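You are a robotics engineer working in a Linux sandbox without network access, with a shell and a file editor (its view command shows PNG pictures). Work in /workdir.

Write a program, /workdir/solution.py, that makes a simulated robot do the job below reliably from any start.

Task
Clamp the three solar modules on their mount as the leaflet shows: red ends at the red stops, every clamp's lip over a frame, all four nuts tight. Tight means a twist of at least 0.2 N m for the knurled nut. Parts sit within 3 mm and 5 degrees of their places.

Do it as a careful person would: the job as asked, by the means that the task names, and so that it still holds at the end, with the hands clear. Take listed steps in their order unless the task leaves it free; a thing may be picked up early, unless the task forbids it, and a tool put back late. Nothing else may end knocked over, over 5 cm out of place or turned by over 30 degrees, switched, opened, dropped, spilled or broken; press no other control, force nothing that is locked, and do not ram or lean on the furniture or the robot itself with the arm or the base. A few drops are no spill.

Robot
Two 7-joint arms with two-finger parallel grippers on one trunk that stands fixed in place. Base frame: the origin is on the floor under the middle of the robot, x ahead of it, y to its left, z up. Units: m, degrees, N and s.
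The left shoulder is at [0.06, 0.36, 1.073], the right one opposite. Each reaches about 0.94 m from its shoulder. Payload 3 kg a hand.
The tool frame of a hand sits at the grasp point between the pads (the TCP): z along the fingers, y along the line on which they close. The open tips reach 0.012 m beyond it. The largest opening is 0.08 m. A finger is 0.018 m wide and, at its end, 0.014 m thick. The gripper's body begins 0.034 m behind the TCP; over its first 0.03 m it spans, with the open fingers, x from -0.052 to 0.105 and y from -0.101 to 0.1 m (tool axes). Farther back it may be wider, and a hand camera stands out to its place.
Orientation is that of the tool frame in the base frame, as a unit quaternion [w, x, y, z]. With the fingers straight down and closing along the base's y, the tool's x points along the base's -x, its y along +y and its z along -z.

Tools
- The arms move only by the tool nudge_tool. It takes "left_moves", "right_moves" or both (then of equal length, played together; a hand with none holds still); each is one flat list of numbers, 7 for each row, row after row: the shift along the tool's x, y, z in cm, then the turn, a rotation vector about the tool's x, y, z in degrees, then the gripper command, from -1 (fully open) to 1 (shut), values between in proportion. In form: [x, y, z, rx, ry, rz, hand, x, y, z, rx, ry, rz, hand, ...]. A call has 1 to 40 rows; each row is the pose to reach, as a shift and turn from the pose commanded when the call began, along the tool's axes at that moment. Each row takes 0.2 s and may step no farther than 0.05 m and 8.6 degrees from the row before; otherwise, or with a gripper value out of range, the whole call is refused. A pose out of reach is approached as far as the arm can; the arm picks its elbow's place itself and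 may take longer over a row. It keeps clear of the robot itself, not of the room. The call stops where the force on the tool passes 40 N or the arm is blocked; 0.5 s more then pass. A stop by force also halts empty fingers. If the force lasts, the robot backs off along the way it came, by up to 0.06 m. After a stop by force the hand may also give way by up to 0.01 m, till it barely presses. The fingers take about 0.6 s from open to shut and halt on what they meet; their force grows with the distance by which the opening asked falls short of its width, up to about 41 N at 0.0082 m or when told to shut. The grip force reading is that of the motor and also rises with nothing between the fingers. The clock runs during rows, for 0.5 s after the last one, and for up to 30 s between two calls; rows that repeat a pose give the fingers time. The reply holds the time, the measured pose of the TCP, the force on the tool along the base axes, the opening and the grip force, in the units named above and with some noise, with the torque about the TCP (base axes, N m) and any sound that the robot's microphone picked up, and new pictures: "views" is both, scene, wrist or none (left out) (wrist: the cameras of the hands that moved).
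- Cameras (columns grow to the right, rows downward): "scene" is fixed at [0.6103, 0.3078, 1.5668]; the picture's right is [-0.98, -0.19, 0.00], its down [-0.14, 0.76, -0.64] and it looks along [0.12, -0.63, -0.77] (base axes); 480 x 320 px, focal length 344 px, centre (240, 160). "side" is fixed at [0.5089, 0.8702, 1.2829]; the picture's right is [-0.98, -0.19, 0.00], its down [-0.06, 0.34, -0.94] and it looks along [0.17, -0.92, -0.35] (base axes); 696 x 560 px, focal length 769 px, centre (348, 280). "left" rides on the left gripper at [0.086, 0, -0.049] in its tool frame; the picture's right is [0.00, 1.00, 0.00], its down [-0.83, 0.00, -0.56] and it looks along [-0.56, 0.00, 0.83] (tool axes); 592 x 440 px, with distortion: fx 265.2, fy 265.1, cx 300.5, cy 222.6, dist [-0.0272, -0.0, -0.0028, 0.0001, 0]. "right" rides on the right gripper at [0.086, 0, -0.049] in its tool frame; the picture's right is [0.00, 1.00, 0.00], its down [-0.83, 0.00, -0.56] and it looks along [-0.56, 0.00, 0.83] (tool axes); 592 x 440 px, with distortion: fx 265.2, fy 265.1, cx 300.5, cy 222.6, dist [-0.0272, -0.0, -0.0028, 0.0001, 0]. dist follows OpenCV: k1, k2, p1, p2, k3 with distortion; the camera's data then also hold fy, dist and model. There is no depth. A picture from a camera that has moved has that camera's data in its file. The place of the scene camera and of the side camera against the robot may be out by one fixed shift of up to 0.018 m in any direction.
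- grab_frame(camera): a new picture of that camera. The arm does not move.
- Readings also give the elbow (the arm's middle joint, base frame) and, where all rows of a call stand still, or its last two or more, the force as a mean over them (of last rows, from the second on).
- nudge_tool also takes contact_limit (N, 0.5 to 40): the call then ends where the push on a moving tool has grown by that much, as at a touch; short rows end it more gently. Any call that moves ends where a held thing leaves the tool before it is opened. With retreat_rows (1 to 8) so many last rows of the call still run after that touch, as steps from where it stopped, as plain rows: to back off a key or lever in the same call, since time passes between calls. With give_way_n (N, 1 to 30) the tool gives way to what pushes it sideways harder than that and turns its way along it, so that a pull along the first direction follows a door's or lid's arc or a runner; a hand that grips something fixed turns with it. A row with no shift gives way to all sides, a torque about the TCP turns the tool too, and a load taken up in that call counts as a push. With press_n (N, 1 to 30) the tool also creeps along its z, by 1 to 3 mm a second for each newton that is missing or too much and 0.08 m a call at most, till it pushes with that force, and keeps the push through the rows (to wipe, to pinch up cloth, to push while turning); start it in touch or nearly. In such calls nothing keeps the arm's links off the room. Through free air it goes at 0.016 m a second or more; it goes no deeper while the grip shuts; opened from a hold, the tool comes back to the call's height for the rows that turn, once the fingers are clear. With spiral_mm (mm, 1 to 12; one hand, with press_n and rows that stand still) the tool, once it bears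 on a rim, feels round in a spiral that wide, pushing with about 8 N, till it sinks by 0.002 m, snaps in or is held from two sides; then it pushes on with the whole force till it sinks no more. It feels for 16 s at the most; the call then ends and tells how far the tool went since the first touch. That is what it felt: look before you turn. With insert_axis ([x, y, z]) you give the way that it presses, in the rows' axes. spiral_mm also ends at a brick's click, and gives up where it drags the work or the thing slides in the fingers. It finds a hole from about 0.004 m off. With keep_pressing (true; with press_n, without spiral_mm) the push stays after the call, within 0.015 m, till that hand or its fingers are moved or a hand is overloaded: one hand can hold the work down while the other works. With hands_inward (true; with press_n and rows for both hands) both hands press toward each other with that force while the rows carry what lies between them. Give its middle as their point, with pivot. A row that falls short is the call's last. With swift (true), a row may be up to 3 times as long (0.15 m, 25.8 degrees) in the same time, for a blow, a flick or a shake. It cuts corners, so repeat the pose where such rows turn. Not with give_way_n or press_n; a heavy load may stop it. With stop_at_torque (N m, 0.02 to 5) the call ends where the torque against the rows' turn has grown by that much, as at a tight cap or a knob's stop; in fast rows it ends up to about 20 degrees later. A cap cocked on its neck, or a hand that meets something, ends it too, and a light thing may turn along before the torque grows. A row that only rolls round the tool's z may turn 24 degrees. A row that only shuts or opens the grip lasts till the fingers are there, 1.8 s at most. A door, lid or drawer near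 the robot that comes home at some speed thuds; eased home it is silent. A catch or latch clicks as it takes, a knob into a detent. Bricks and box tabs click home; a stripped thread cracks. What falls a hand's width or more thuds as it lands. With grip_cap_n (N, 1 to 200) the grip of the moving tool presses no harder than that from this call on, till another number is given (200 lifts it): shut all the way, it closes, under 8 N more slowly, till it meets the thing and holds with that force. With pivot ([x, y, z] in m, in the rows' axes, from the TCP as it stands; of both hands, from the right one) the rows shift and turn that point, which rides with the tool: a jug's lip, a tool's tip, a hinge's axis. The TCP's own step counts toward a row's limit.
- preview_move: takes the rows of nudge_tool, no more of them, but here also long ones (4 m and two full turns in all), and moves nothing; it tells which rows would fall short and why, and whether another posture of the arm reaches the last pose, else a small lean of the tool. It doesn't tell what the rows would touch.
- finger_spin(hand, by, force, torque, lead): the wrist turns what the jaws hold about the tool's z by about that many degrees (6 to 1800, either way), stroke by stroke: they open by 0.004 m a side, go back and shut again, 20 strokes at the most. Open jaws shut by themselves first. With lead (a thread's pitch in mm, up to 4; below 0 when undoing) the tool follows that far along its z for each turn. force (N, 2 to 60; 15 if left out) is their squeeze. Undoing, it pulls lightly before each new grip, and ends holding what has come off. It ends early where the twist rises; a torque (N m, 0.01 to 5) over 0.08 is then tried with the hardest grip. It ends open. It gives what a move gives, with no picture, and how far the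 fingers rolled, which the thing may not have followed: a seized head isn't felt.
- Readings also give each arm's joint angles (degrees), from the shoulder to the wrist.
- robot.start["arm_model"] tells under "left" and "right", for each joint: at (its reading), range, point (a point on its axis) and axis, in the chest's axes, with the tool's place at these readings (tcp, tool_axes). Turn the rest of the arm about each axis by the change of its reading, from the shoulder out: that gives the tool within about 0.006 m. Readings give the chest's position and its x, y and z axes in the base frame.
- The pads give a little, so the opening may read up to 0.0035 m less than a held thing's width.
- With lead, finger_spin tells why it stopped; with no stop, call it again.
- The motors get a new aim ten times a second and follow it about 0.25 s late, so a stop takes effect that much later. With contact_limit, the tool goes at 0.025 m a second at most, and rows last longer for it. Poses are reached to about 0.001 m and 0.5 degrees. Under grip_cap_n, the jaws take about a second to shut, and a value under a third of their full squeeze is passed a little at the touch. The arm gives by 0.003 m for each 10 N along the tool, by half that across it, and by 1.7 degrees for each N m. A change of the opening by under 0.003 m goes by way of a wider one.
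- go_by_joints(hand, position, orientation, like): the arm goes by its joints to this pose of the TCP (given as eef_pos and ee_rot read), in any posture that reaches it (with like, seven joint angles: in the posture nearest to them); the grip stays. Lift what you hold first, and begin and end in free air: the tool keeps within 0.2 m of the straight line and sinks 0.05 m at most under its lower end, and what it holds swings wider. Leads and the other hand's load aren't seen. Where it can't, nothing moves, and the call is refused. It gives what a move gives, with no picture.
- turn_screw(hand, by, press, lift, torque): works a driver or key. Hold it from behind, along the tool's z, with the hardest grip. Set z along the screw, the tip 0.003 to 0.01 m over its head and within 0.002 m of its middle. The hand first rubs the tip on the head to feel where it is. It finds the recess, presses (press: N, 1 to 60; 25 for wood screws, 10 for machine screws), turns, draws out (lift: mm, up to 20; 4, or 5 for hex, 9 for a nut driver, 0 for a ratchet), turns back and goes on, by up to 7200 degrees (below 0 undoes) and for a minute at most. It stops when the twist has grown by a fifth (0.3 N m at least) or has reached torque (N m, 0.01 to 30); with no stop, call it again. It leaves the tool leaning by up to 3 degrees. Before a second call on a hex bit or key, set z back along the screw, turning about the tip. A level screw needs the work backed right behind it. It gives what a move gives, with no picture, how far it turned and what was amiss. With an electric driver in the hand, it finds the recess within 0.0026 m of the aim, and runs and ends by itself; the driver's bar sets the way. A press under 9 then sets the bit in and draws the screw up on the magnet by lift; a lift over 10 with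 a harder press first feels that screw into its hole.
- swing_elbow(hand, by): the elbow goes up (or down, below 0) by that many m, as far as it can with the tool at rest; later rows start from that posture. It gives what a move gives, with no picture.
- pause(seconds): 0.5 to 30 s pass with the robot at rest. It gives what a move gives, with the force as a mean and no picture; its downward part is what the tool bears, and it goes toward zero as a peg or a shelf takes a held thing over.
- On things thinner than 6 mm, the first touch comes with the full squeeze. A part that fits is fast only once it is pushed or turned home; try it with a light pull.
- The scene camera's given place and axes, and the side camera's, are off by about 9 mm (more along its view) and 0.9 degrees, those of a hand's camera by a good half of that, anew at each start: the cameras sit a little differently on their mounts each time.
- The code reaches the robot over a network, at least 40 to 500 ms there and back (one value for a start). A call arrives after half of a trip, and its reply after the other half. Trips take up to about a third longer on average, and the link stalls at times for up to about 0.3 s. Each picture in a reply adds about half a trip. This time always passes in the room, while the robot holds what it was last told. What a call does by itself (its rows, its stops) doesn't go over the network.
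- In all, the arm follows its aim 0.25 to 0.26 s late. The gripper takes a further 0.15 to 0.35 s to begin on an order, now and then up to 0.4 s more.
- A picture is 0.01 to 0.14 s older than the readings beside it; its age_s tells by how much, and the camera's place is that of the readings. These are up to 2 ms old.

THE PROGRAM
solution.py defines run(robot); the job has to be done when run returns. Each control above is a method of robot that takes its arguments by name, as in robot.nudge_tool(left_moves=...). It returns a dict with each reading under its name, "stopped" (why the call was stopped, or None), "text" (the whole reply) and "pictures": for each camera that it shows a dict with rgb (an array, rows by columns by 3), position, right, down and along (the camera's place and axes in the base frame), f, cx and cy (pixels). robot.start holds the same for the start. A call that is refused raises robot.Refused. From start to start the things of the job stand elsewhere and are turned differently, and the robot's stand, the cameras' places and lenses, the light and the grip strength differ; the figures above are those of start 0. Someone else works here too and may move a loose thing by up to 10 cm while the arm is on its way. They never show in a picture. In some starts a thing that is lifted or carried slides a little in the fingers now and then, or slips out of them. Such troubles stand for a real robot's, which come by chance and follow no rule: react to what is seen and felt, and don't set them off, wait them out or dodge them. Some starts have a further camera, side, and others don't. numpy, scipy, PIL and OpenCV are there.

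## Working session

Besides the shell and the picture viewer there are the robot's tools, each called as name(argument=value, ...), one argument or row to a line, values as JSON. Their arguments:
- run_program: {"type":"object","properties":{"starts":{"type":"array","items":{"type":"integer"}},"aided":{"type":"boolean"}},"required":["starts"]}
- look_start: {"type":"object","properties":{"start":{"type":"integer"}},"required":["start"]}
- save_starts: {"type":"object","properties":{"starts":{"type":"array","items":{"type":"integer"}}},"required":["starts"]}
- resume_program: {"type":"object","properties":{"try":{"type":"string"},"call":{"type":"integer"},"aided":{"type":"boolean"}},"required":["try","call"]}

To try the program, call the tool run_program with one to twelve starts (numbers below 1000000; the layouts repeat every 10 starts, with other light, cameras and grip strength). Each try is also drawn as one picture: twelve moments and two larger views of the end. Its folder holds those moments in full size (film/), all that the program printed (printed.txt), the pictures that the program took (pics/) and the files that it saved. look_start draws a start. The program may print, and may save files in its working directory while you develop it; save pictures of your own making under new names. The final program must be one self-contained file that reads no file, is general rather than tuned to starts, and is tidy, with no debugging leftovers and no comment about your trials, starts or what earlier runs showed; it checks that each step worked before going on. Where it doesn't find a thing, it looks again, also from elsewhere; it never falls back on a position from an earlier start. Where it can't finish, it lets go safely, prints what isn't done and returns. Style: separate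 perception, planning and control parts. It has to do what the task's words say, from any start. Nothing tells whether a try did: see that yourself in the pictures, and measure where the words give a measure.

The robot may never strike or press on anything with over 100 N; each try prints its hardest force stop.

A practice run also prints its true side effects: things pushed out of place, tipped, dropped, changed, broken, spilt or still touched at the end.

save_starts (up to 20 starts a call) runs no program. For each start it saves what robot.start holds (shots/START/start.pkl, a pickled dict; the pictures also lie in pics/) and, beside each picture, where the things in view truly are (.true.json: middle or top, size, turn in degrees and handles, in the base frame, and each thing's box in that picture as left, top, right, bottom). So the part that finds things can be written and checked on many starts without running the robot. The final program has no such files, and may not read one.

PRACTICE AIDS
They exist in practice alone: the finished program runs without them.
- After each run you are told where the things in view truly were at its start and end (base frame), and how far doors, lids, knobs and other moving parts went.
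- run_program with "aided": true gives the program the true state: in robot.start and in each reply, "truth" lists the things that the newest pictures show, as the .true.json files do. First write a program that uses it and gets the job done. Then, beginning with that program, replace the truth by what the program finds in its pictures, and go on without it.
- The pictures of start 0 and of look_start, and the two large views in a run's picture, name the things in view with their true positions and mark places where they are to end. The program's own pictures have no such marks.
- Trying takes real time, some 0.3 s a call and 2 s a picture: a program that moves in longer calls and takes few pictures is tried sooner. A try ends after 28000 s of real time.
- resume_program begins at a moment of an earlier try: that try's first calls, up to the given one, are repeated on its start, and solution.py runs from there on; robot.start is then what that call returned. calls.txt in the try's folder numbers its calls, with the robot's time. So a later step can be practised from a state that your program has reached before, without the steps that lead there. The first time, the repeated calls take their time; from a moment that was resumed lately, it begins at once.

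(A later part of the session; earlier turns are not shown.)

```bash
cd /workdir && ls && wc -l src/*.py dev/*.py && cat src/a_head.py src/b_models.py
```

```text
dev
pics
runs
shots
solution.py
src
start0
view
   258 src/a_head.py
   133 src/b_models.py
   276 src/c_view.py
   212 src/d_find.py
    31 src/e_check.py
   395 src/f_plan.py
   184 src/g_arm.py
   263 src/h_job.py
    39 dev/ba.py
    47 dev/base.py
    70 dev/collect.py
    12 dev/common.py
    35 dev/geo.py
    28 dev/lg.py
    25 dev/m1.py
    39 dev/m2.py
    80 dev/recorder.py
    13 dev/show.py
    13 dev/showlog.py
    15 dev/t_ch.py
    17 dev/t_end.py
    22 dev/t_far.py
    24 dev/t_find.py
    13 dev/t_left.py
    18 dev/t_map.py
    15 dev/t_mod0.py
    23 dev/t_mount0.py
    10 dev/t_mount1.py
    57 dev/t_mount2.py
    42 dev/t_parts.py
    31 dev/t_plan.py
     5 dev/t_prof.py
  2445 total
"""Clamps three solar modules on their mount.

The file has four parts:
  geometry    poses, convex solids and the measures of the kit and of the hand
  perception  finds the mount, the room and the parts in the hand cameras' pictures
  planning    chooses grasps, free spots and carrying heights
  control     moves the arms, feels each step home and checks it
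Lengths are in metres and angles in degrees.
"""
import copy
import itertools
from dataclasses import dataclass
from functools import cache, cached_property

import cv2
import numpy as np
from scipy.spatial import ConvexHull
from scipy.spatial.transform import Rotation

# ============================================================================
# Geometry
# ============================================================================

UP = np.array([0.0, 0.0, 1.0])
FINGERS_DOWN = np.diag([-1.0, 1.0, -1.0])
FAR_APART = 0.04


def rotation(vector):
    return Rotation.from_rotvec(vector, degrees=True).as_matrix()


def rotation_vector(matrix):
    return Rotation.from_matrix(matrix).as_rotvec(degrees=True)


def about_x(angle):
    return rotation([angle, 0, 0])


def about_y(angle):
    return rotation([0, angle, 0])


def about_z(angle):
    return rotation([0, 0, angle])


def unit(vectors):
    return vectors / np.maximum(np.linalg.norm(vectors, axis=-1, keepdims=True), 1e-12)


def wrap(angle, period=360):
    return (angle + period / 2) % period - period / 2


class Pose:
    """A rigid frame: its origin p and its axes, the columns of R."""

    def __init__(self, p=(0, 0, 0), R=np.eye(3)):
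        self.p = np.array(p, float)
        self.R = np.array(R, float)

    def __matmul__(self, other):
        return Pose(self.place(other.p), self.R @ other.R)

    def inverse(self):
        return Pose(-self.R.T @ self.p, self.R.T)

    def place(self, points):
        return np.asarray(points, float) @ self.R.T + self.p

    def local(self, points):
        return (np.asarray(points, float) - self.p) @ self.R

    def shifted(self, shift):
        return Pose(self.p + shift, self.R)

    def raised(self, height):
        return self.shifted(height * UP)

    def nudged(self, step):
        """Shifted by step[:3] and turned about its origin by step[3:], in the parent's axes."""
        return Pose(self.p + step[:3], rotation(step[3:]) @ self.R)

    def apart(self, other):
        """The distance and the angle between two poses."""
        return np.linalg.norm(self.p - other.p), np.linalg.norm(rotation_vector(self.R.T @ other.R))

    @property
    def yaw(self):
        return np.degrees(np.arctan2(self.R[1, 0], self.R[0, 0]))

    @property
    def tilt(self):
        return np.degrees(np.arccos(np.clip(self.R[2, 2], -1, 1)))


class Solid:
    """A convex body."""

    def __init__(self, corners):
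        self.corners = np.array(corners, float)
        self.hull = ConvexHull(self.corners)
        self.planes = np.unique(self.hull.equations.round(7), axis=0)

    def distance(self, points):
        """How far points lie outside its farthest face; below 0 inside."""
        return (points @ self.planes[:, :3].T + self.planes[:, 3]).max(-1)

    def hides(self, points, eye, grown):
        at_point = points @ self.planes[:, :3].T + self.planes[:, 3] - grown
        rate = self.planes[:, :3] @ eye + self.planes[:, 3] - grown - at_point
        crossing = -at_point / np.where(np.abs(rate) < 1e-12, 1e-12, rate)
        enter = np.where(rate < 0, crossing, 0).max(1)
        leave = np.where(rate >= 0, crossing, 1).min(1)
        return np.maximum(enter, 0) < np.minimum(leave, 1)

    def edges(self):
        """Each edge: its ends and the outward normals of the two faces that meet in it."""
        normals = self.hull.equations[:, :3]
        for i, face in enumerate(self.hull.simplices):
            for k, j in enumerate(self.hull.neighbors[i]):
                if j > i and normals[i] @ normals[j] < 0.9999:
                    start, end = self.corners[np.delete(face, k)]
                    yield start, end, normals[i], normals[j]


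class Solids(list):
    """Convex bodies in one frame."""

    @cached_property
    def planes(self):
        most = max(len(solid.planes) for solid in self)
        return np.array([np.resize(solid.planes, (most, 4)) for solid in self])

    @cached_property
    def corners(self):
        most = max(len(solid.corners) for solid in self)
        return np.array([np.resize(solid.corners, (most, 3)) for solid in self])

    def placed(self, pose):
        return Solids(Solid(pose.place(solid.corners)) for solid in self)

    def gap(self, others, pose):
        """The least gap to other solids that stand at this pose, never overrated; below 0 where they may cut."""
        points = pose.place(others.corners)
        middles = points.mean(1)
        radii = np.linalg.norm(points - middles[:, None], axis=-1).max(1)
        rough = (self.planes[..., :3] @ middles.T + self.planes[..., 3:]).max(1) - radii
        mine, theirs = np.nonzero(rough < FAR_APART)
        if not len(mine):
            return FAR_APART

        def beyond(planes, corners):
            return ((planes[..., :3] @ corners.transpose(0, 2, 1)).min(2) + planes[..., 3]).max(1)

        return np.maximum(beyond(self.planes[mine], points[theirs]),
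                          beyond(others.planes[theirs], pose.local(self.corners[mine]))).min()

    def near(self, middle, radius):
        """For each solid and face, whether that face fails to part the solid from a ball."""
        return self.planes[..., :3] @ middle + self.planes[..., 3] < radius

    def hides(self, points, eye, grown=-0.0001):
        hidden = np.zeros(len(points), bool)
        if len(points):
            middle = points.mean(0)
            between = self.near(middle, np.linalg.norm(points - middle, axis=1).max() + grown) | self.near(eye, grown)
            for i in np.flatnonzero(between.all(1)):
                hidden |= self[i].hides(points, eye, grown)
        return hidden


def corners(x, y, z):
    return np.array(list(itertools.product(x, y, z)), float)


def span(middle, width):
    return middle - width / 2, middle + width / 2


def box(x, y, z):
    return Solid(corners(x, y, z))


def ring(radius, z, sides=24, middle=(0, 0)):
    angles = np.arange(sides) * 2 * np.pi / sides
    return np.c_[middle[0] + radius * np.cos(angles), middle[1] + radius * np.sin(angles), np.full(sides, z)]


def disc(radius, z, sides=24, middle=(0, 0)):
    return Solid(np.vstack([ring(radius, level, sides, middle) for level in z]))


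def rectangle(x, y, z):
    return np.array([[x[0], y[0], z], [x[1], y[0], z], [x[1], y[1], z], [x[0], y[1], z]])


DARK, EITHER, BRIGHT = -1, 0, 1


class Shape:
    """Solids, with the points along their edges and markings at which a picture shows a step.

    Each point has a tangent, the normals of the two faces that meet there, the direction into each
    face, the shade expected on the inner side and a weight. Creases show between two visible faces;
    other edges show only in the outline.
    """

    def __init__(self, spacing):
        self.spacing = spacing
        self.solids = Solids()
        self.rows = []

    def add_line(self, start, end, normals, inwards, shade, crease, weight):
        length = np.linalg.norm(end - start)
        count = max(1, round(length / self.spacing))
        for share in (np.arange(count) + 0.5) / count:
            self.rows.append(np.r_[start + share * (end - start), (end - start) / length, normals[0], normals[1],
                                   inwards[0], inwards[1], shade, crease, weight])

    def add_solid(self, solid, shade=EITHER, top=1.0, rest=1.0, top_creases=True):
        """The edges of its top face weigh `top`, the others `rest`."""
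        self.solids.append(solid)
        highest = solid.corners[:, 2].max()
        for start, end, *normals in solid.edges():
            normals.sort(key=lambda normal: -normal[2])
            on_top = min(start[2], end[2]) > highest - 1e-6
            inwards = [np.cross(normal, unit(end - start)) for normal in normals]
            inwards = [way * -np.sign(way @ other) for way, other in zip(inwards, normals[::-1])]
            weight = top if on_top else rest
            if weight and np.linalg.norm(end - start) > 0.0008:
                self.add_line(start, end, normals, inwards, shade, on_top and top_creases, weight)

    def add_mark(self, outline, shade, weight=1.0, sides=None, normal=UP):
        """A flat patch whose inside has this shade; `sides` picks some of its sides."""
        middle = outline.mean(0)
        for i in sides or range(len(outline)):
            start, end = outline[i], outline[(i + 1) % len(outline)]
            inward = np.cross(normal, unit(end - start))
            inward *= np.sign(inward @ (middle - start))
            self.add_line(start, end, [normal] * 2, [inward] * 2, shade, True, weight)

    @cached_property
    def table(self):
        return np.array(self.rows)

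    def seen_from(self, eye):
        """Points, tangents, inward directions, shades and weights of the edges that show from the eye."""
        rows = self.table
        sight = unit(eye - rows[:, :3])
        first = np.sum(sight * rows[:, 6:9], 1) > 0
        second = np.sum(sight * rows[:, 9:12], 1) > 0
        rows[~first, 12:15] = rows[~first, 15:18]
        rows = rows[(first != second) | (first & second & (rows[:, 19] > 0))]
        rows = rows[~self.solids.hides(rows[:, :3], eye)]
        return rows[:, :3], rows[:, 3:6], rows[:, 12:15], rows[:, 18], rows[:, 20]


# The mount's frame lies in the middle of the rails' top, with y along the rails.
PITCH = 0.075
SLOTS = PITCH * np.array([-1, 0, 1])
STUDS = PITCH * np.array([-1.5, -0.5, 0.5, 1.5])
RAIL_HEIGHT, RAIL_LENGTH = 0.030, 0.2995
RAILS = ((-0.0788, -0.055), (-0.016, 0.016), (0.055, 0.0788))
GROOVES, GROOVE_WIDTH = (-0.063, 0.0, 0.063), 0.0037
SPACER_SIZE = (0.0096, 0.018)
STOP_X, STOP_SIZE = 0.0747, (0.0076, 0.0355)
BLOCK_HEIGHT = 0.006
STUD_HEIGHT = 0.031
LEAFLET_WIDTH = 0.43


def block(x, y, size):
    """A spacer or a stop, bevelled at its top."""
    bevel = 0.0022
    foot = corners(span(x, size[0]), span(y, size[1]), (0, BLOCK_HEIGHT - bevel))
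    top = corners(span(x, size[0] - 2 * bevel), span(y, size[1] - 2 * bevel), [BLOCK_HEIGHT])
    return Solid(np.vstack([foot, top]))


def mount_shape():
    shape = Shape(0.004)
    length = span(0, RAIL_LENGTH)
    for rail, groove in zip(RAILS, GROOVES):
        shape.add_solid(box(rail, length, (-0.016, 0)), top=0.3, rest=0)
        ends = np.r_[length[0], np.ravel([span(y, 0.022) for y in STUDS]), length[1]]
        for piece in ends.reshape(-1, 2):
            shape.add_mark(rectangle(span(groove, GROOVE_WIDTH), piece, 0.00025), DARK, sides=(1, 3))
    shape.spacing = 0.002
    for side in (-1, 1):
        blocks = [block(side * GROOVES[2], y, SPACER_SIZE) for y in STUDS]
        for solid in blocks + [block(side * STOP_X, y, STOP_SIZE) for y in SLOTS]:
            shape.add_solid(solid, DARK, top_creases=False)
    shape.solids += [disc(0.0028, (0, STUD_HEIGHT), 8, (0, y)) for y in STUDS]
    shape.solids += [box(span(0, 0.182), span(y, 0.026), (-RAIL_HEIGHT, -0.016)) for y in (-0.141, 0.141)]
    return shape


MOUNT = mount_shape()


# A part's frame lies in its top face, at its hole or middle; x points to the red end or to a lip.
MODULE_SIZE = (0.140, 0.055, 0.014)
RED_BAND = ((0.0536, 0.0667), span(0, 0.0488))
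CLAMP_BODY, CLAMP_LENGTH, LIP_END, LIP_THICKNESS = 0.0177, 0.0277, 0.0159, 0.0035
NUT_RADIUS, NUT_HEAD, NUT_COLLAR = 0.0125, 0.010, 0.0065


def module_shape():
    shape = Shape(0.004)
    shape.add_solid(box(span(0, 0.1397), span(0, 0.0547), (-MODULE_SIZE[2], -0.0003)), top=0.5, rest=0)
    for i in range(6):
        cell = rectangle(span(-0.05555 + i * 0.01956, 0.0181), span(0, 0.045), 0.0001)
        shape.add_mark(cell, DARK, sides=(0, 2))
        shape.add_mark(cell, DARK, 0.3, sides=(1, 3))
    shape.add_mark(rectangle(*RED_BAND, 0.0001), DARK)
    return shape


def mid_clamp_shape(height):
    shape = Shape(0.0015)
    length = span(0, CLAMP_LENGTH)
    shape.add_solid(box((-LIP_END, LIP_END), length, (-LIP_THICKNESS, 0)), rest=0.2)
    shape.add_solid(box(span(0, CLAMP_BODY), length, (-height, -LIP_THICKNESS)), top=0, rest=0.2)
    shape.add_mark(ring(0.0037, 0, 20), DARK, 2)
    return shape


def end_clamp_shape(height):
    shape = Shape(0.0015)
    length = span(0, CLAMP_LENGTH)
    shape.add_solid(box((-CLAMP_BODY / 2, LIP_END), length, (-LIP_THICKNESS, 0)), DARK, top_creases=False)
    shape.add_solid(box(span(0, CLAMP_BODY), length, (-height, -LIP_THICKNESS)), DARK, top=0, rest=0.7)
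    shape.add_mark(ring(0.0037, 0, 20), DARK, 1.5)
    return shape


def nut_shape(height):
    shape = Shape(0.0015)
    shape.add_solid(disc(NUT_RADIUS, (-NUT_HEAD, -0.0005)), top=0, rest=0.2)
    shape.solids.append(disc(NUT_COLLAR, (-height, -NUT_HEAD), 12))
    shape.add_mark(ring(0.01213, 0, 48), EITHER)
    shape.add_mark(ring(0.0033, 0, 20), DARK, 2)
    return shape


@dataclass(eq=False)
class Kind:
    name: str
    count: int
    shape: Shape
    height: float
    period: float  # the turn after which it looks the same; 0 for a round thing
    mistaken_turns: tuple  # turns after which it looks nearly the same
    good_fit: float  # the least agreement with a picture at which it is taken to be there
    grip_depth: float  # how far the fingertips reach below its top

    @cached_property
    def bounds(self):
        """Middle and size of the box around it."""
        points = self.shape.solids.corners.reshape(-1, 3)
        return (points.min(0) + points.max(0)) / 2, np.ptp(points, axis=0)


MODULE = Kind("solar module", 3, module_shape(), MODULE_SIZE[2], 360, (180,), 0.52, 0.010)
MID_CLAMP = Kind("mid clamp", 2, mid_clamp_shape(0.0147), 0.015, 180, (90,), 0.60, 0.0065)
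END_CLAMP = Kind("end clamp", 2, end_clamp_shape(0.0177), 0.018, 360, (90, 180, 270), 0.50, 0.009)
NUT = Kind("knurled nut", 4, nut_shape(0.017), 0.017, 0, (), 0.62, 0.011)
KINDS = (MODULE, MID_CLAMP, END_CLAMP, NUT)

# The hand, in the tool frame.
FINGER_WIDTH, TIP_LENGTH, WIDEST_OPENING = 0.018, 0.012, 0.08
HAND_BODY = Solids([
    Solid(np.vstack([corners(span(0, 0.046), span(0, 0.204), [-0.033]),
                     corners(span(0, 0.062), span(0, 0.206), [-0.065]),
                     corners(span(0, 0.064), span(0, 0.190), [-0.110])])),
    box((-0.054, -0.020), span(0, 0.036), (-0.085, -0.037)),
    box((0.020, 0.108), span(0, 0.046), (-0.105, -0.041)),
    disc(0.052, (-0.290, -0.105), 8)])


def finger_solids(opening):
    solids = Solids()
    for side in (-1, 1):
        levels = [corners(span(0, width), side * (opening / 2 + np.array(y)), [z]) for z, width, y in (
            (TIP_LENGTH, FINGER_WIDTH, (0, 0.013)), (-0.006, 0.019, (0, 0.016)), (-0.020, 0.021, (0.006, 0.026)),
            (-0.040, 0.024, (0.0, 0.030)))]
        solids += [Solid(np.vstack(pair)) for pair in zip(levels, levels[1:])]
    return solids
```

```bash
cd /workdir && cat src/f_plan.py
```

```text
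# ============================================================================
# Planning
# ============================================================================

SIDES = ("right", "left")
SHOULDERS = {"right": np.array([0.06, -0.36, 1.073]), "left": np.array([0.06, 0.36, 1.073])}
ARM_LENGTH = 0.716  # from the shoulder to the wrist, with the elbow not quite straight
WRIST_BACK, WRIST_ASIDE = 0.207, 0.088
WRIST = Solids([Solid(np.vstack([ring(0.045, -0.066, 8), ring(0.075, -0.025, 8), ring(0.075, 0.06, 8)]))])
YAW_RANGES = {"right": (-113, 190), "left": (-190, 113)}  # of the tool, against its bearing from the shoulder
CARRY_HEIGHT = 0.096  # of the TCP over the table; what it holds then clears the studs


def tool_axes(yaw, lean=0):
    """Fingers down and closing across the heading `yaw`, their tips leaned toward that heading."""
    return about_z(yaw) @ about_y(-lean) @ FINGERS_DOWN


def wrist_point(side, tool):
    axis = tool.R[:, 2]
    flange = tool.p - WRIST_BACK * axis
    inward = SHOULDERS[side] - flange
    return flange + WRIST_ASIDE * unit(inward - (inward @ axis) * axis)


def overreach(side, tool):
    return np.linalg.norm(wrist_point(side, tool) - SHOULDERS[side]) - ARM_LENGTH


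def yaw_range(side, point):
    x, y, _ = point - SHOULDERS[side]
    return np.degrees(np.arctan2(y, x)) + np.array(YAW_RANGES[side])


def tool_yaw(side, tool):
    """The tool's yaw, counted so that the wrist never has to turn through its stop."""
    middle = yaw_range(side, tool.p).mean()
    return middle + wrap(np.degrees(np.arctan2(-tool.R[0, 1], tool.R[1, 1])) - middle)


def reaches(side, tool, spare=0.0):
    low, high = yaw_range(side, tool.p)
    return overreach(side, tool) < -spare and low <= tool_yaw(side, tool) <= high


def within_reach(side, tool):
    """The pose, drawn toward the shoulder as far as the arm's length needs."""
    inward = unit((SHOULDERS[side] - tool.p) * [1, 1, 0])
    return tool.shifted(1.1 * max(overreach(side, tool), 0) * inward)


def sweep(side, start, end):
    """Poses from one to the other, closely spaced."""
    first, last = tool_yaw(side, start), tool_yaw(side, end)
    lean = about_z(-first) @ start.R
    change = rotation_vector(about_z(-last) @ end.R @ lean.T)
    count = int(max(np.linalg.norm(end.p - start.p) / 0.03, np.hypot(last - first, np.linalg.norm(change)) / 6.5)) + 1
    return [within_reach(side, Pose(start.p + share * (end.p - start.p),
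                                    about_z(first + share * (last - first)) @ rotation(share * change) @ lean))
            for share in np.arange(1, count) / count] + [end]


@cache
def hand_solids(opening):
    return Solids(finger_solids(opening) + HAND_BODY)


def room_solids(table):
    """Space to keep out of: the wall on the right, the furniture on the left and the leaning leaflet."""
    room = Solids([box((table.near - 0.3, 0.6), (table.right - 0.2, table.right - 0.004), (-0.1, 0.8)),
                   box((table.near + 0.19, 0.6), (table.left + 0.078, table.left + 0.5), (-0.1, 0.235)),
                   box((table.near + 0.27, 0.6), (table.left + 0.026, table.left + 0.1), (0.118, 0.15))])
    width = span(0, LEAFLET_WIDTH + 0.02)
    leaflet = np.vstack([corners((-0.004, 0.25), width, [0]), corners((0.12, 0.25), width, [0.28])])
    return room.placed(table.frame) + [Solid(table.leaflet.place(leaflet))]


@dataclass(eq=False)
class Place:
    """Where a part is to end."""
    name: str
    kind: Kind
    pose: Pose
    filled: bool = False

    @property
    def body(self):
        return self.kind.shape.solids, self.pose


def lay_out(mount, red):
    """The places in the leaflet's order: modules, mid clamps, end clamps, nuts."""
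    def place(number, kind, y, z, yaw):
        return Place(f"{kind.name} {number + 1}", kind, mount @ Pose([0, y, z], about_z(yaw)))

    tops = [END_CLAMP.height, MODULE.height + LIP_THICKNESS]
    tops += tops[::-1]
    return ([place(i, MODULE, SLOTS[i], MODULE.height, 0 if red[i] > 0 else 180) for i in (1, 0, 2)]
            + [place(i - 1, MID_CLAMP, STUDS[i], tops[i], 90) for i in (1, 2)]
            + [place(i // 3, END_CLAMP, STUDS[i], tops[i], -90 * np.sign(STUDS[i])) for i in (3, 0)]
            + [place(i, NUT, STUDS[i], tops[i] + NUT.height, 0) for i in (1, 2, 0, 3)])


class Scene:
    """What is known of the workplace."""

    def __init__(self, mount, table):
        self.mount, self.table = mount, table
        self.fixed = Solids(room_solids(table) + MOUNT.solids.placed(mount))
        self.places, self.loose = [], []

    @property
    def level(self):
        return self.table.frame.p[2]

    def screens(self, without=None):
        """The mount and what is on it."""
        return [(MOUNT.solids, self.mount)] + [place.body for place in self.filled if place is not without]

    def space_with(self, things):
        solids = Solids(self.fixed)
        for thing in things:
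            solids += thing.kind.shape.solids.placed(thing.pose)
        return Space(solids, self.level)

    @property
    def filled(self):
        return [place for place in self.places if place.filled]

    def space(self, without=None):
        return self.space_with(self.filled + [part for part in self.loose if part is not without])

    def in_the_way(self, part):
        """Whether a part lies where the modules are to go."""
        x, y, _ = np.abs(self.mount.local(part.middle))
        return x < RAILS[2][1] and y < RAIL_LENGTH / 2


@dataclass
class Space:
    """The obstacles at one moment."""
    solids: Solids
    level: float

    def gap(self, side, tool, opening, load=None):
        """How far the hand, and the part that it may hold, stay from everything."""
        gap = min(self.solids.gap(hand_solids(round(opening, 3)), tool),
                  self.solids.gap(WRIST, Pose(wrist_point(side, tool))),
                  tool.place(HAND_BODY.corners)[..., 2].min() - self.level)
        return min(gap, self.solids.gap(load.kind.shape.solids, tool @ load.pose)) if load else gap

    def above(self, tool, extra=0.0):
        """The pose raised to carrying height."""
        return tool.raised(max(self.level + CARRY_HEIGHT + extra - tool.p[2], 0))

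    def open_from_above(self, side, tool, opening, margin):
        top = self.above(tool)
        return all(self.gap(side, Pose(point, tool.R), opening) > margin for point in np.linspace(tool.p, top.p, 5))


def route(scene, side, start, goal, opening, load=None):
    """The legs of a free way from one pose to another: up, across and down. None where there is none."""
    space = scene.space()
    for extra in (0.0, 0.04, 0.12):
        first, last = (within_reach(side, space.above(pose, extra)) for pose in (start, goal))
        margin = min(0.009, *(space.gap(side, pose, opening, load) - 0.001 for pose in (first, last, goal)))
        front = scene.table.frame.place([-0.2, 0, CARRY_HEIGHT + extra + 0.04])
        for detour in ([], [Pose(first.p, last.R)], [Pose(last.p, first.R)], [Pose(front, first.R), Pose(front, last.R)]):
            stops = [first, *detour, last]
            legs = [sweep(side, *pair) for pair in zip(stops, stops[1:])]
            if all(overreach(side, pose) < 0.002 and space.gap(side, pose, opening, load) > margin
                   for leg in legs for pose in leg):
                return [[first], *legs, [goal]]
    return None


def viewpoint(scene, side, camera, target, azimuth, pitch, distance):
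    """A free pose of the tool whose camera looks at the target about so: `pitch` is counted from straight down."""
    along = camera.given.R[:, 2]
    built_in = np.degrees(np.arctan2(-along[0], along[2]))
    space = scene.space()
    for ease in np.linspace(0, 1, 6):
        axes = tool_axes(azimuth * (1 - 0.5 * ease), pitch + 12 * ease - built_in)
        tool = Pose(target - axes @ ((distance + 0.08 * ease) * along + camera.given.p), axes)
        if reaches(side, tool) and space.gap(side, tool, WIDEST_OPENING) > 0.02:
            return tool
    return None


@dataclass(eq=False)
class Grasp:
    """A way to hold a kind of part."""
    tool: Pose  # in the part's frame, before the fingers close
    held: Pose  # the part in the tool frame, once they have lined it up
    width: float
    skew: float
    cost: float
    fits_mount: bool


def grips_along(kind):
    """Where the fingers may close on a part: turn, offset, cost, and whether it can go on the mount so."""
    if kind is MODULE:
        offsets = ((0.024, 0, True), (0.034, 2, True), (0.043, 4, True), (0.004, 0, False), (0.057, 10, False))
        return [(turn, sign * offset, *rest) for turn in (0, 180) for sign in (-1, 1) for offset, *rest in offsets]
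    turns = range(0, 360, 12 if kind is NUT else 90)
    awkward = [kind is not NUT and turn % 180 == 90 for turn in turns]
    return [(turn, offset, 8 * across + 15 * bool(offset), not across and not offset)
            for turn, across in zip(turns, awkward) for offset in (0, -0.005, 0.005)]


@cache
def grasps_of(kind):
    """All ways to hold an upright part, the best first. Fingers that come askew line the part up as they close."""
    middle, size = kind.bounds
    skews = {MODULE: range(-20, 21, 10), NUT: [0]}.get(kind, range(-40, 41, 10))
    grasps = []
    for (turn, offset, cost, fits), lean in itertools.product(grips_along(kind), range(-48, 49, 6)):
        sine, cosine = np.sin(np.radians(lean)), np.cos(np.radians(lean))
        rise = TIP_LENGTH * cosine + FINGER_WIDTH / 2 * abs(sine) - kind.grip_depth
        hand = Pose([-0.007 * sine, 0, rise], tool_axes(0, lean))
        spot = Pose([0 if fits else middle[0], 0, 0], about_z(turn)) @ Pose([offset, 0, 0])
        held = (spot @ hand).inverse()
        lowest = hand.place(HAND_BODY.corners)[..., 2].min() + kind.height
        if lowest < 0.002 or HAND_BODY.gap(kind.shape.solids, held) < 0.003:
            continue
        width = size[0] if turn % 180 == 90 else size[1]
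        for skew in skews:
            fits_mount = fits and not skew and abs(lean) <= (24 if kind is MODULE else 0)
            grasps.append(Grasp(spot @ Pose(R=about_z(skew)) @ hand, held, width, skew,
                                cost + 0.6 * abs(lean) + 0.9 * abs(skew), fits_mount))
    return sorted(grasps, key=lambda grasp: grasp.cost)


@dataclass
class Move:
    """One pick and where it leads: to its place on the mount, or to a spot on the table."""
    side: str
    part: Part
    grasp: Grasp
    opening: float
    cost: float
    spot: Pose = None

    @property
    def tool(self):
        return self.part.pose @ self.grasp.tool


# Each finger's play before it closes, the least gap to other things, and the cost of making do with these.
ROOM_TO_GRIP = ((0.011, 0.008, 0), (0.007, 0.004, 6), (0.004, 0.0015, 18), (0.004, -0.001, 50))
LEFT_ARM_COST = 30
RELEASE_PLAY = 0.0033
FIRST_TURN, STROKE = 96, 288


def picks(space, side, part, grasps, yaw_now=0.0):
    """The moves by which this hand can take a part, about the best first."""
    for grasp in grasps:
        tool = part.pose @ grasp.tool
        if not reaches(side, tool, 0.001):
            continue
        askew = np.radians(abs(grasp.skew))
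        width = grasp.width / np.cos(askew) + FINGER_WIDTH * np.tan(askew)
        for play, margin, cost in ROOM_TO_GRIP:
            opening = min(width + 2 * play, WIDEST_OPENING)
            if space.gap(side, tool, opening) > margin and space.open_from_above(side, tool, opening, margin):
                cost += grasp.cost + 0.02 * abs(tool_yaw(side, tool) - yaw_now)
                yield Move(side, part, grasp, opening, cost)
                break


def stroke_range(side, point):
    """The yaws between which the hand turns a nut, from where a tightening stroke ends to where it begins."""
    return yaw_range(side, point).mean() + np.array([-STROKE / 2, STROKE / 2])


def seat_pose(space, side, place, held, width):
    """The tool's pose at which a part held so sits in its place, or None where the hand can't be there."""
    if place.kind is NUT:
        tool = place.pose @ held.inverse()
        turns = [stroke_range(side, tool.p)[0] + FIRST_TURN - tool_yaw(side, tool)]
    else:
        turns = np.arange(0, 360, place.kind.period)
    tools = [place.pose @ Pose(R=about_z(turn)) @ held.inverse() for turn in turns]
    for tool in sorted(tools, key=lambda tool: abs(tool_yaw(side, tool) - yaw_range(side, tool.p).mean())):
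        if reaches(side, tool) and space.open_from_above(side, tool, width + 2 * RELEASE_PLAY, -0.001):
            return tool
    return None


def cheapest(moves):
    """The best of moves that come about the best first."""
    best = None
    for move in moves:
        if best and move.grasp.cost > best.cost:
            break
        best = move if best is None or move.cost < best.cost else best
    return best


def fitting_grasps(space, side, place):
    """The grasps in which this hand can bring a part into a place."""
    return [grasp for grasp in grasps_of(place.kind)
            if grasp.fits_mount and seat_pose(space, side, place, grasp.held, grasp.width)]


def free_spots(scene, space, kind, start):
    """Poses on the table in front of and beside the mount with room all round, the nearest to `start` first."""
    table = scene.table
    points = Grid(table.frame, (table.near + 0.04, 0), (table.right + 0.14, table.left - 0.04), 0.02).points(kind.height)
    turns = (0, -30, 30, -60, 60, -90, 90) if kind.period else (0,)
    spots = [(np.linalg.norm(point - start.p) + 0.0005 * abs(turn), point, turn)
             for point in points.reshape(-1, 3) for turn in turns]
    cramped = []
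    for _, point, turn in sorted(spots, key=lambda spot: spot[0]):
        spot = Pose(point, about_z(start.yaw + turn))
        if not scene.in_the_way(Part(kind, spot)) and table.bare(spot.place(kind.shape.solids.corners), 0.02).all():
            gap = space.solids.gap(kind.shape.solids, spot)
            if gap > (0.02 if kind is MODULE else 0.036):
                yield spot
            elif gap > 0.012:
                cramped.append(spot)
    yield from cramped


def landing(scene, space, side, load, width, start, handy):
    """A free spot at which this hand can put its load down, and for which `handy` holds."""
    for spot in free_spots(scene, space, load.kind, start):
        tool = spot @ load.pose.inverse()
        if (reaches(side, tool, 0.01) and handy(spot)
                and space.open_from_above(side, tool, width + 2 * RELEASE_PLAY, 0.006)):
            return spot
    return None


class Planner:
    """Chooses the next move in the scene as it is now."""

    def __init__(self, scene, yaws):
        self.scene, self.yaws = scene, yaws
        self.space = cache(lambda part=None: scene.space(without=part))
        self.fitting = cache(lambda side, place: fitting_grasps(scene.space_with(scene.filled), side, place))

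    def ranked(self, parts, grasps):
        """The best pick of each part by each hand, the best first."""
        moves = (cheapest(picks(self.space(part), side, part, grasps(side, part), self.yaws[side]))
                 for part in parts for side in SIDES)
        return sorted(filter(None, moves), key=lambda move: move.cost + LEFT_ARM_COST * (move.side == "left"))

    def direct(self, place, parts):
        """A move of one of the parts into the place."""
        moves = self.ranked(parts, lambda side, part: self.fitting(side, place))
        return next((move for move in moves if move.cost < ROOM_TO_GRIP[-1][2]), None)

    def relay(self, parts):
        """A move of one of the parts to a spot from which it is easily taken to the mount."""
        for move in self.ranked(parts, lambda side, part: grasps_of(part.kind)):
            kind, space = move.part.kind, self.space(move.part)
            place = next(place for place in self.scene.places[::-1] if place.kind is kind)
            place = next((place for place in self.scene.places if place.kind is kind and not place.filled), place)

            def handy(spot):
                return any(pick.cost < 5 for side in SIDES
                           for pick in picks(space, side, Part(kind, spot), self.fitting(side, place)[:8]))

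            move.spot = landing(self.scene, space, move.side, Part(kind, move.grasp.held), move.grasp.width,
                                move.part.pose, handy)
            if move.spot:
                return move
        return None

    def urgent(self):
        """The parts that the finished mount would cover or bar the way to."""
        finished = self.scene.space_with(self.scene.places)

        def barred(part):
            moves = (move for side in SIDES for move in picks(finished, side, part, grasps_of(part.kind)))
            return not any(move.cost - move.grasp.cost < ROOM_TO_GRIP[2][2] for move in moves)

        return [part for part in self.scene.loose
                if part.kind is not MODULE and (self.scene.in_the_way(part) or barred(part))]

    def next_move(self, place, only=None):
        """The best move toward filling a place, or None; with `only`, the best one for that part."""
        scene = self.scene
        urgent = self.urgent() if place.kind is MODULE else []
        if only:
            return (only.kind is place.kind and self.direct(place, [only])) or self.relay([only])
        parts = [part for part in scene.loose if part.kind is place.kind]
        beside_urgent = [part for part in parts if any(part.pose.apart(other.pose)[0] < 0.17 for other in urgent)]
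        return (self.relay(urgent) or self.direct(place, beside_urgent) or self.relay(beside_urgent)
                or self.direct(place, parts) or self.relay(parts))
```

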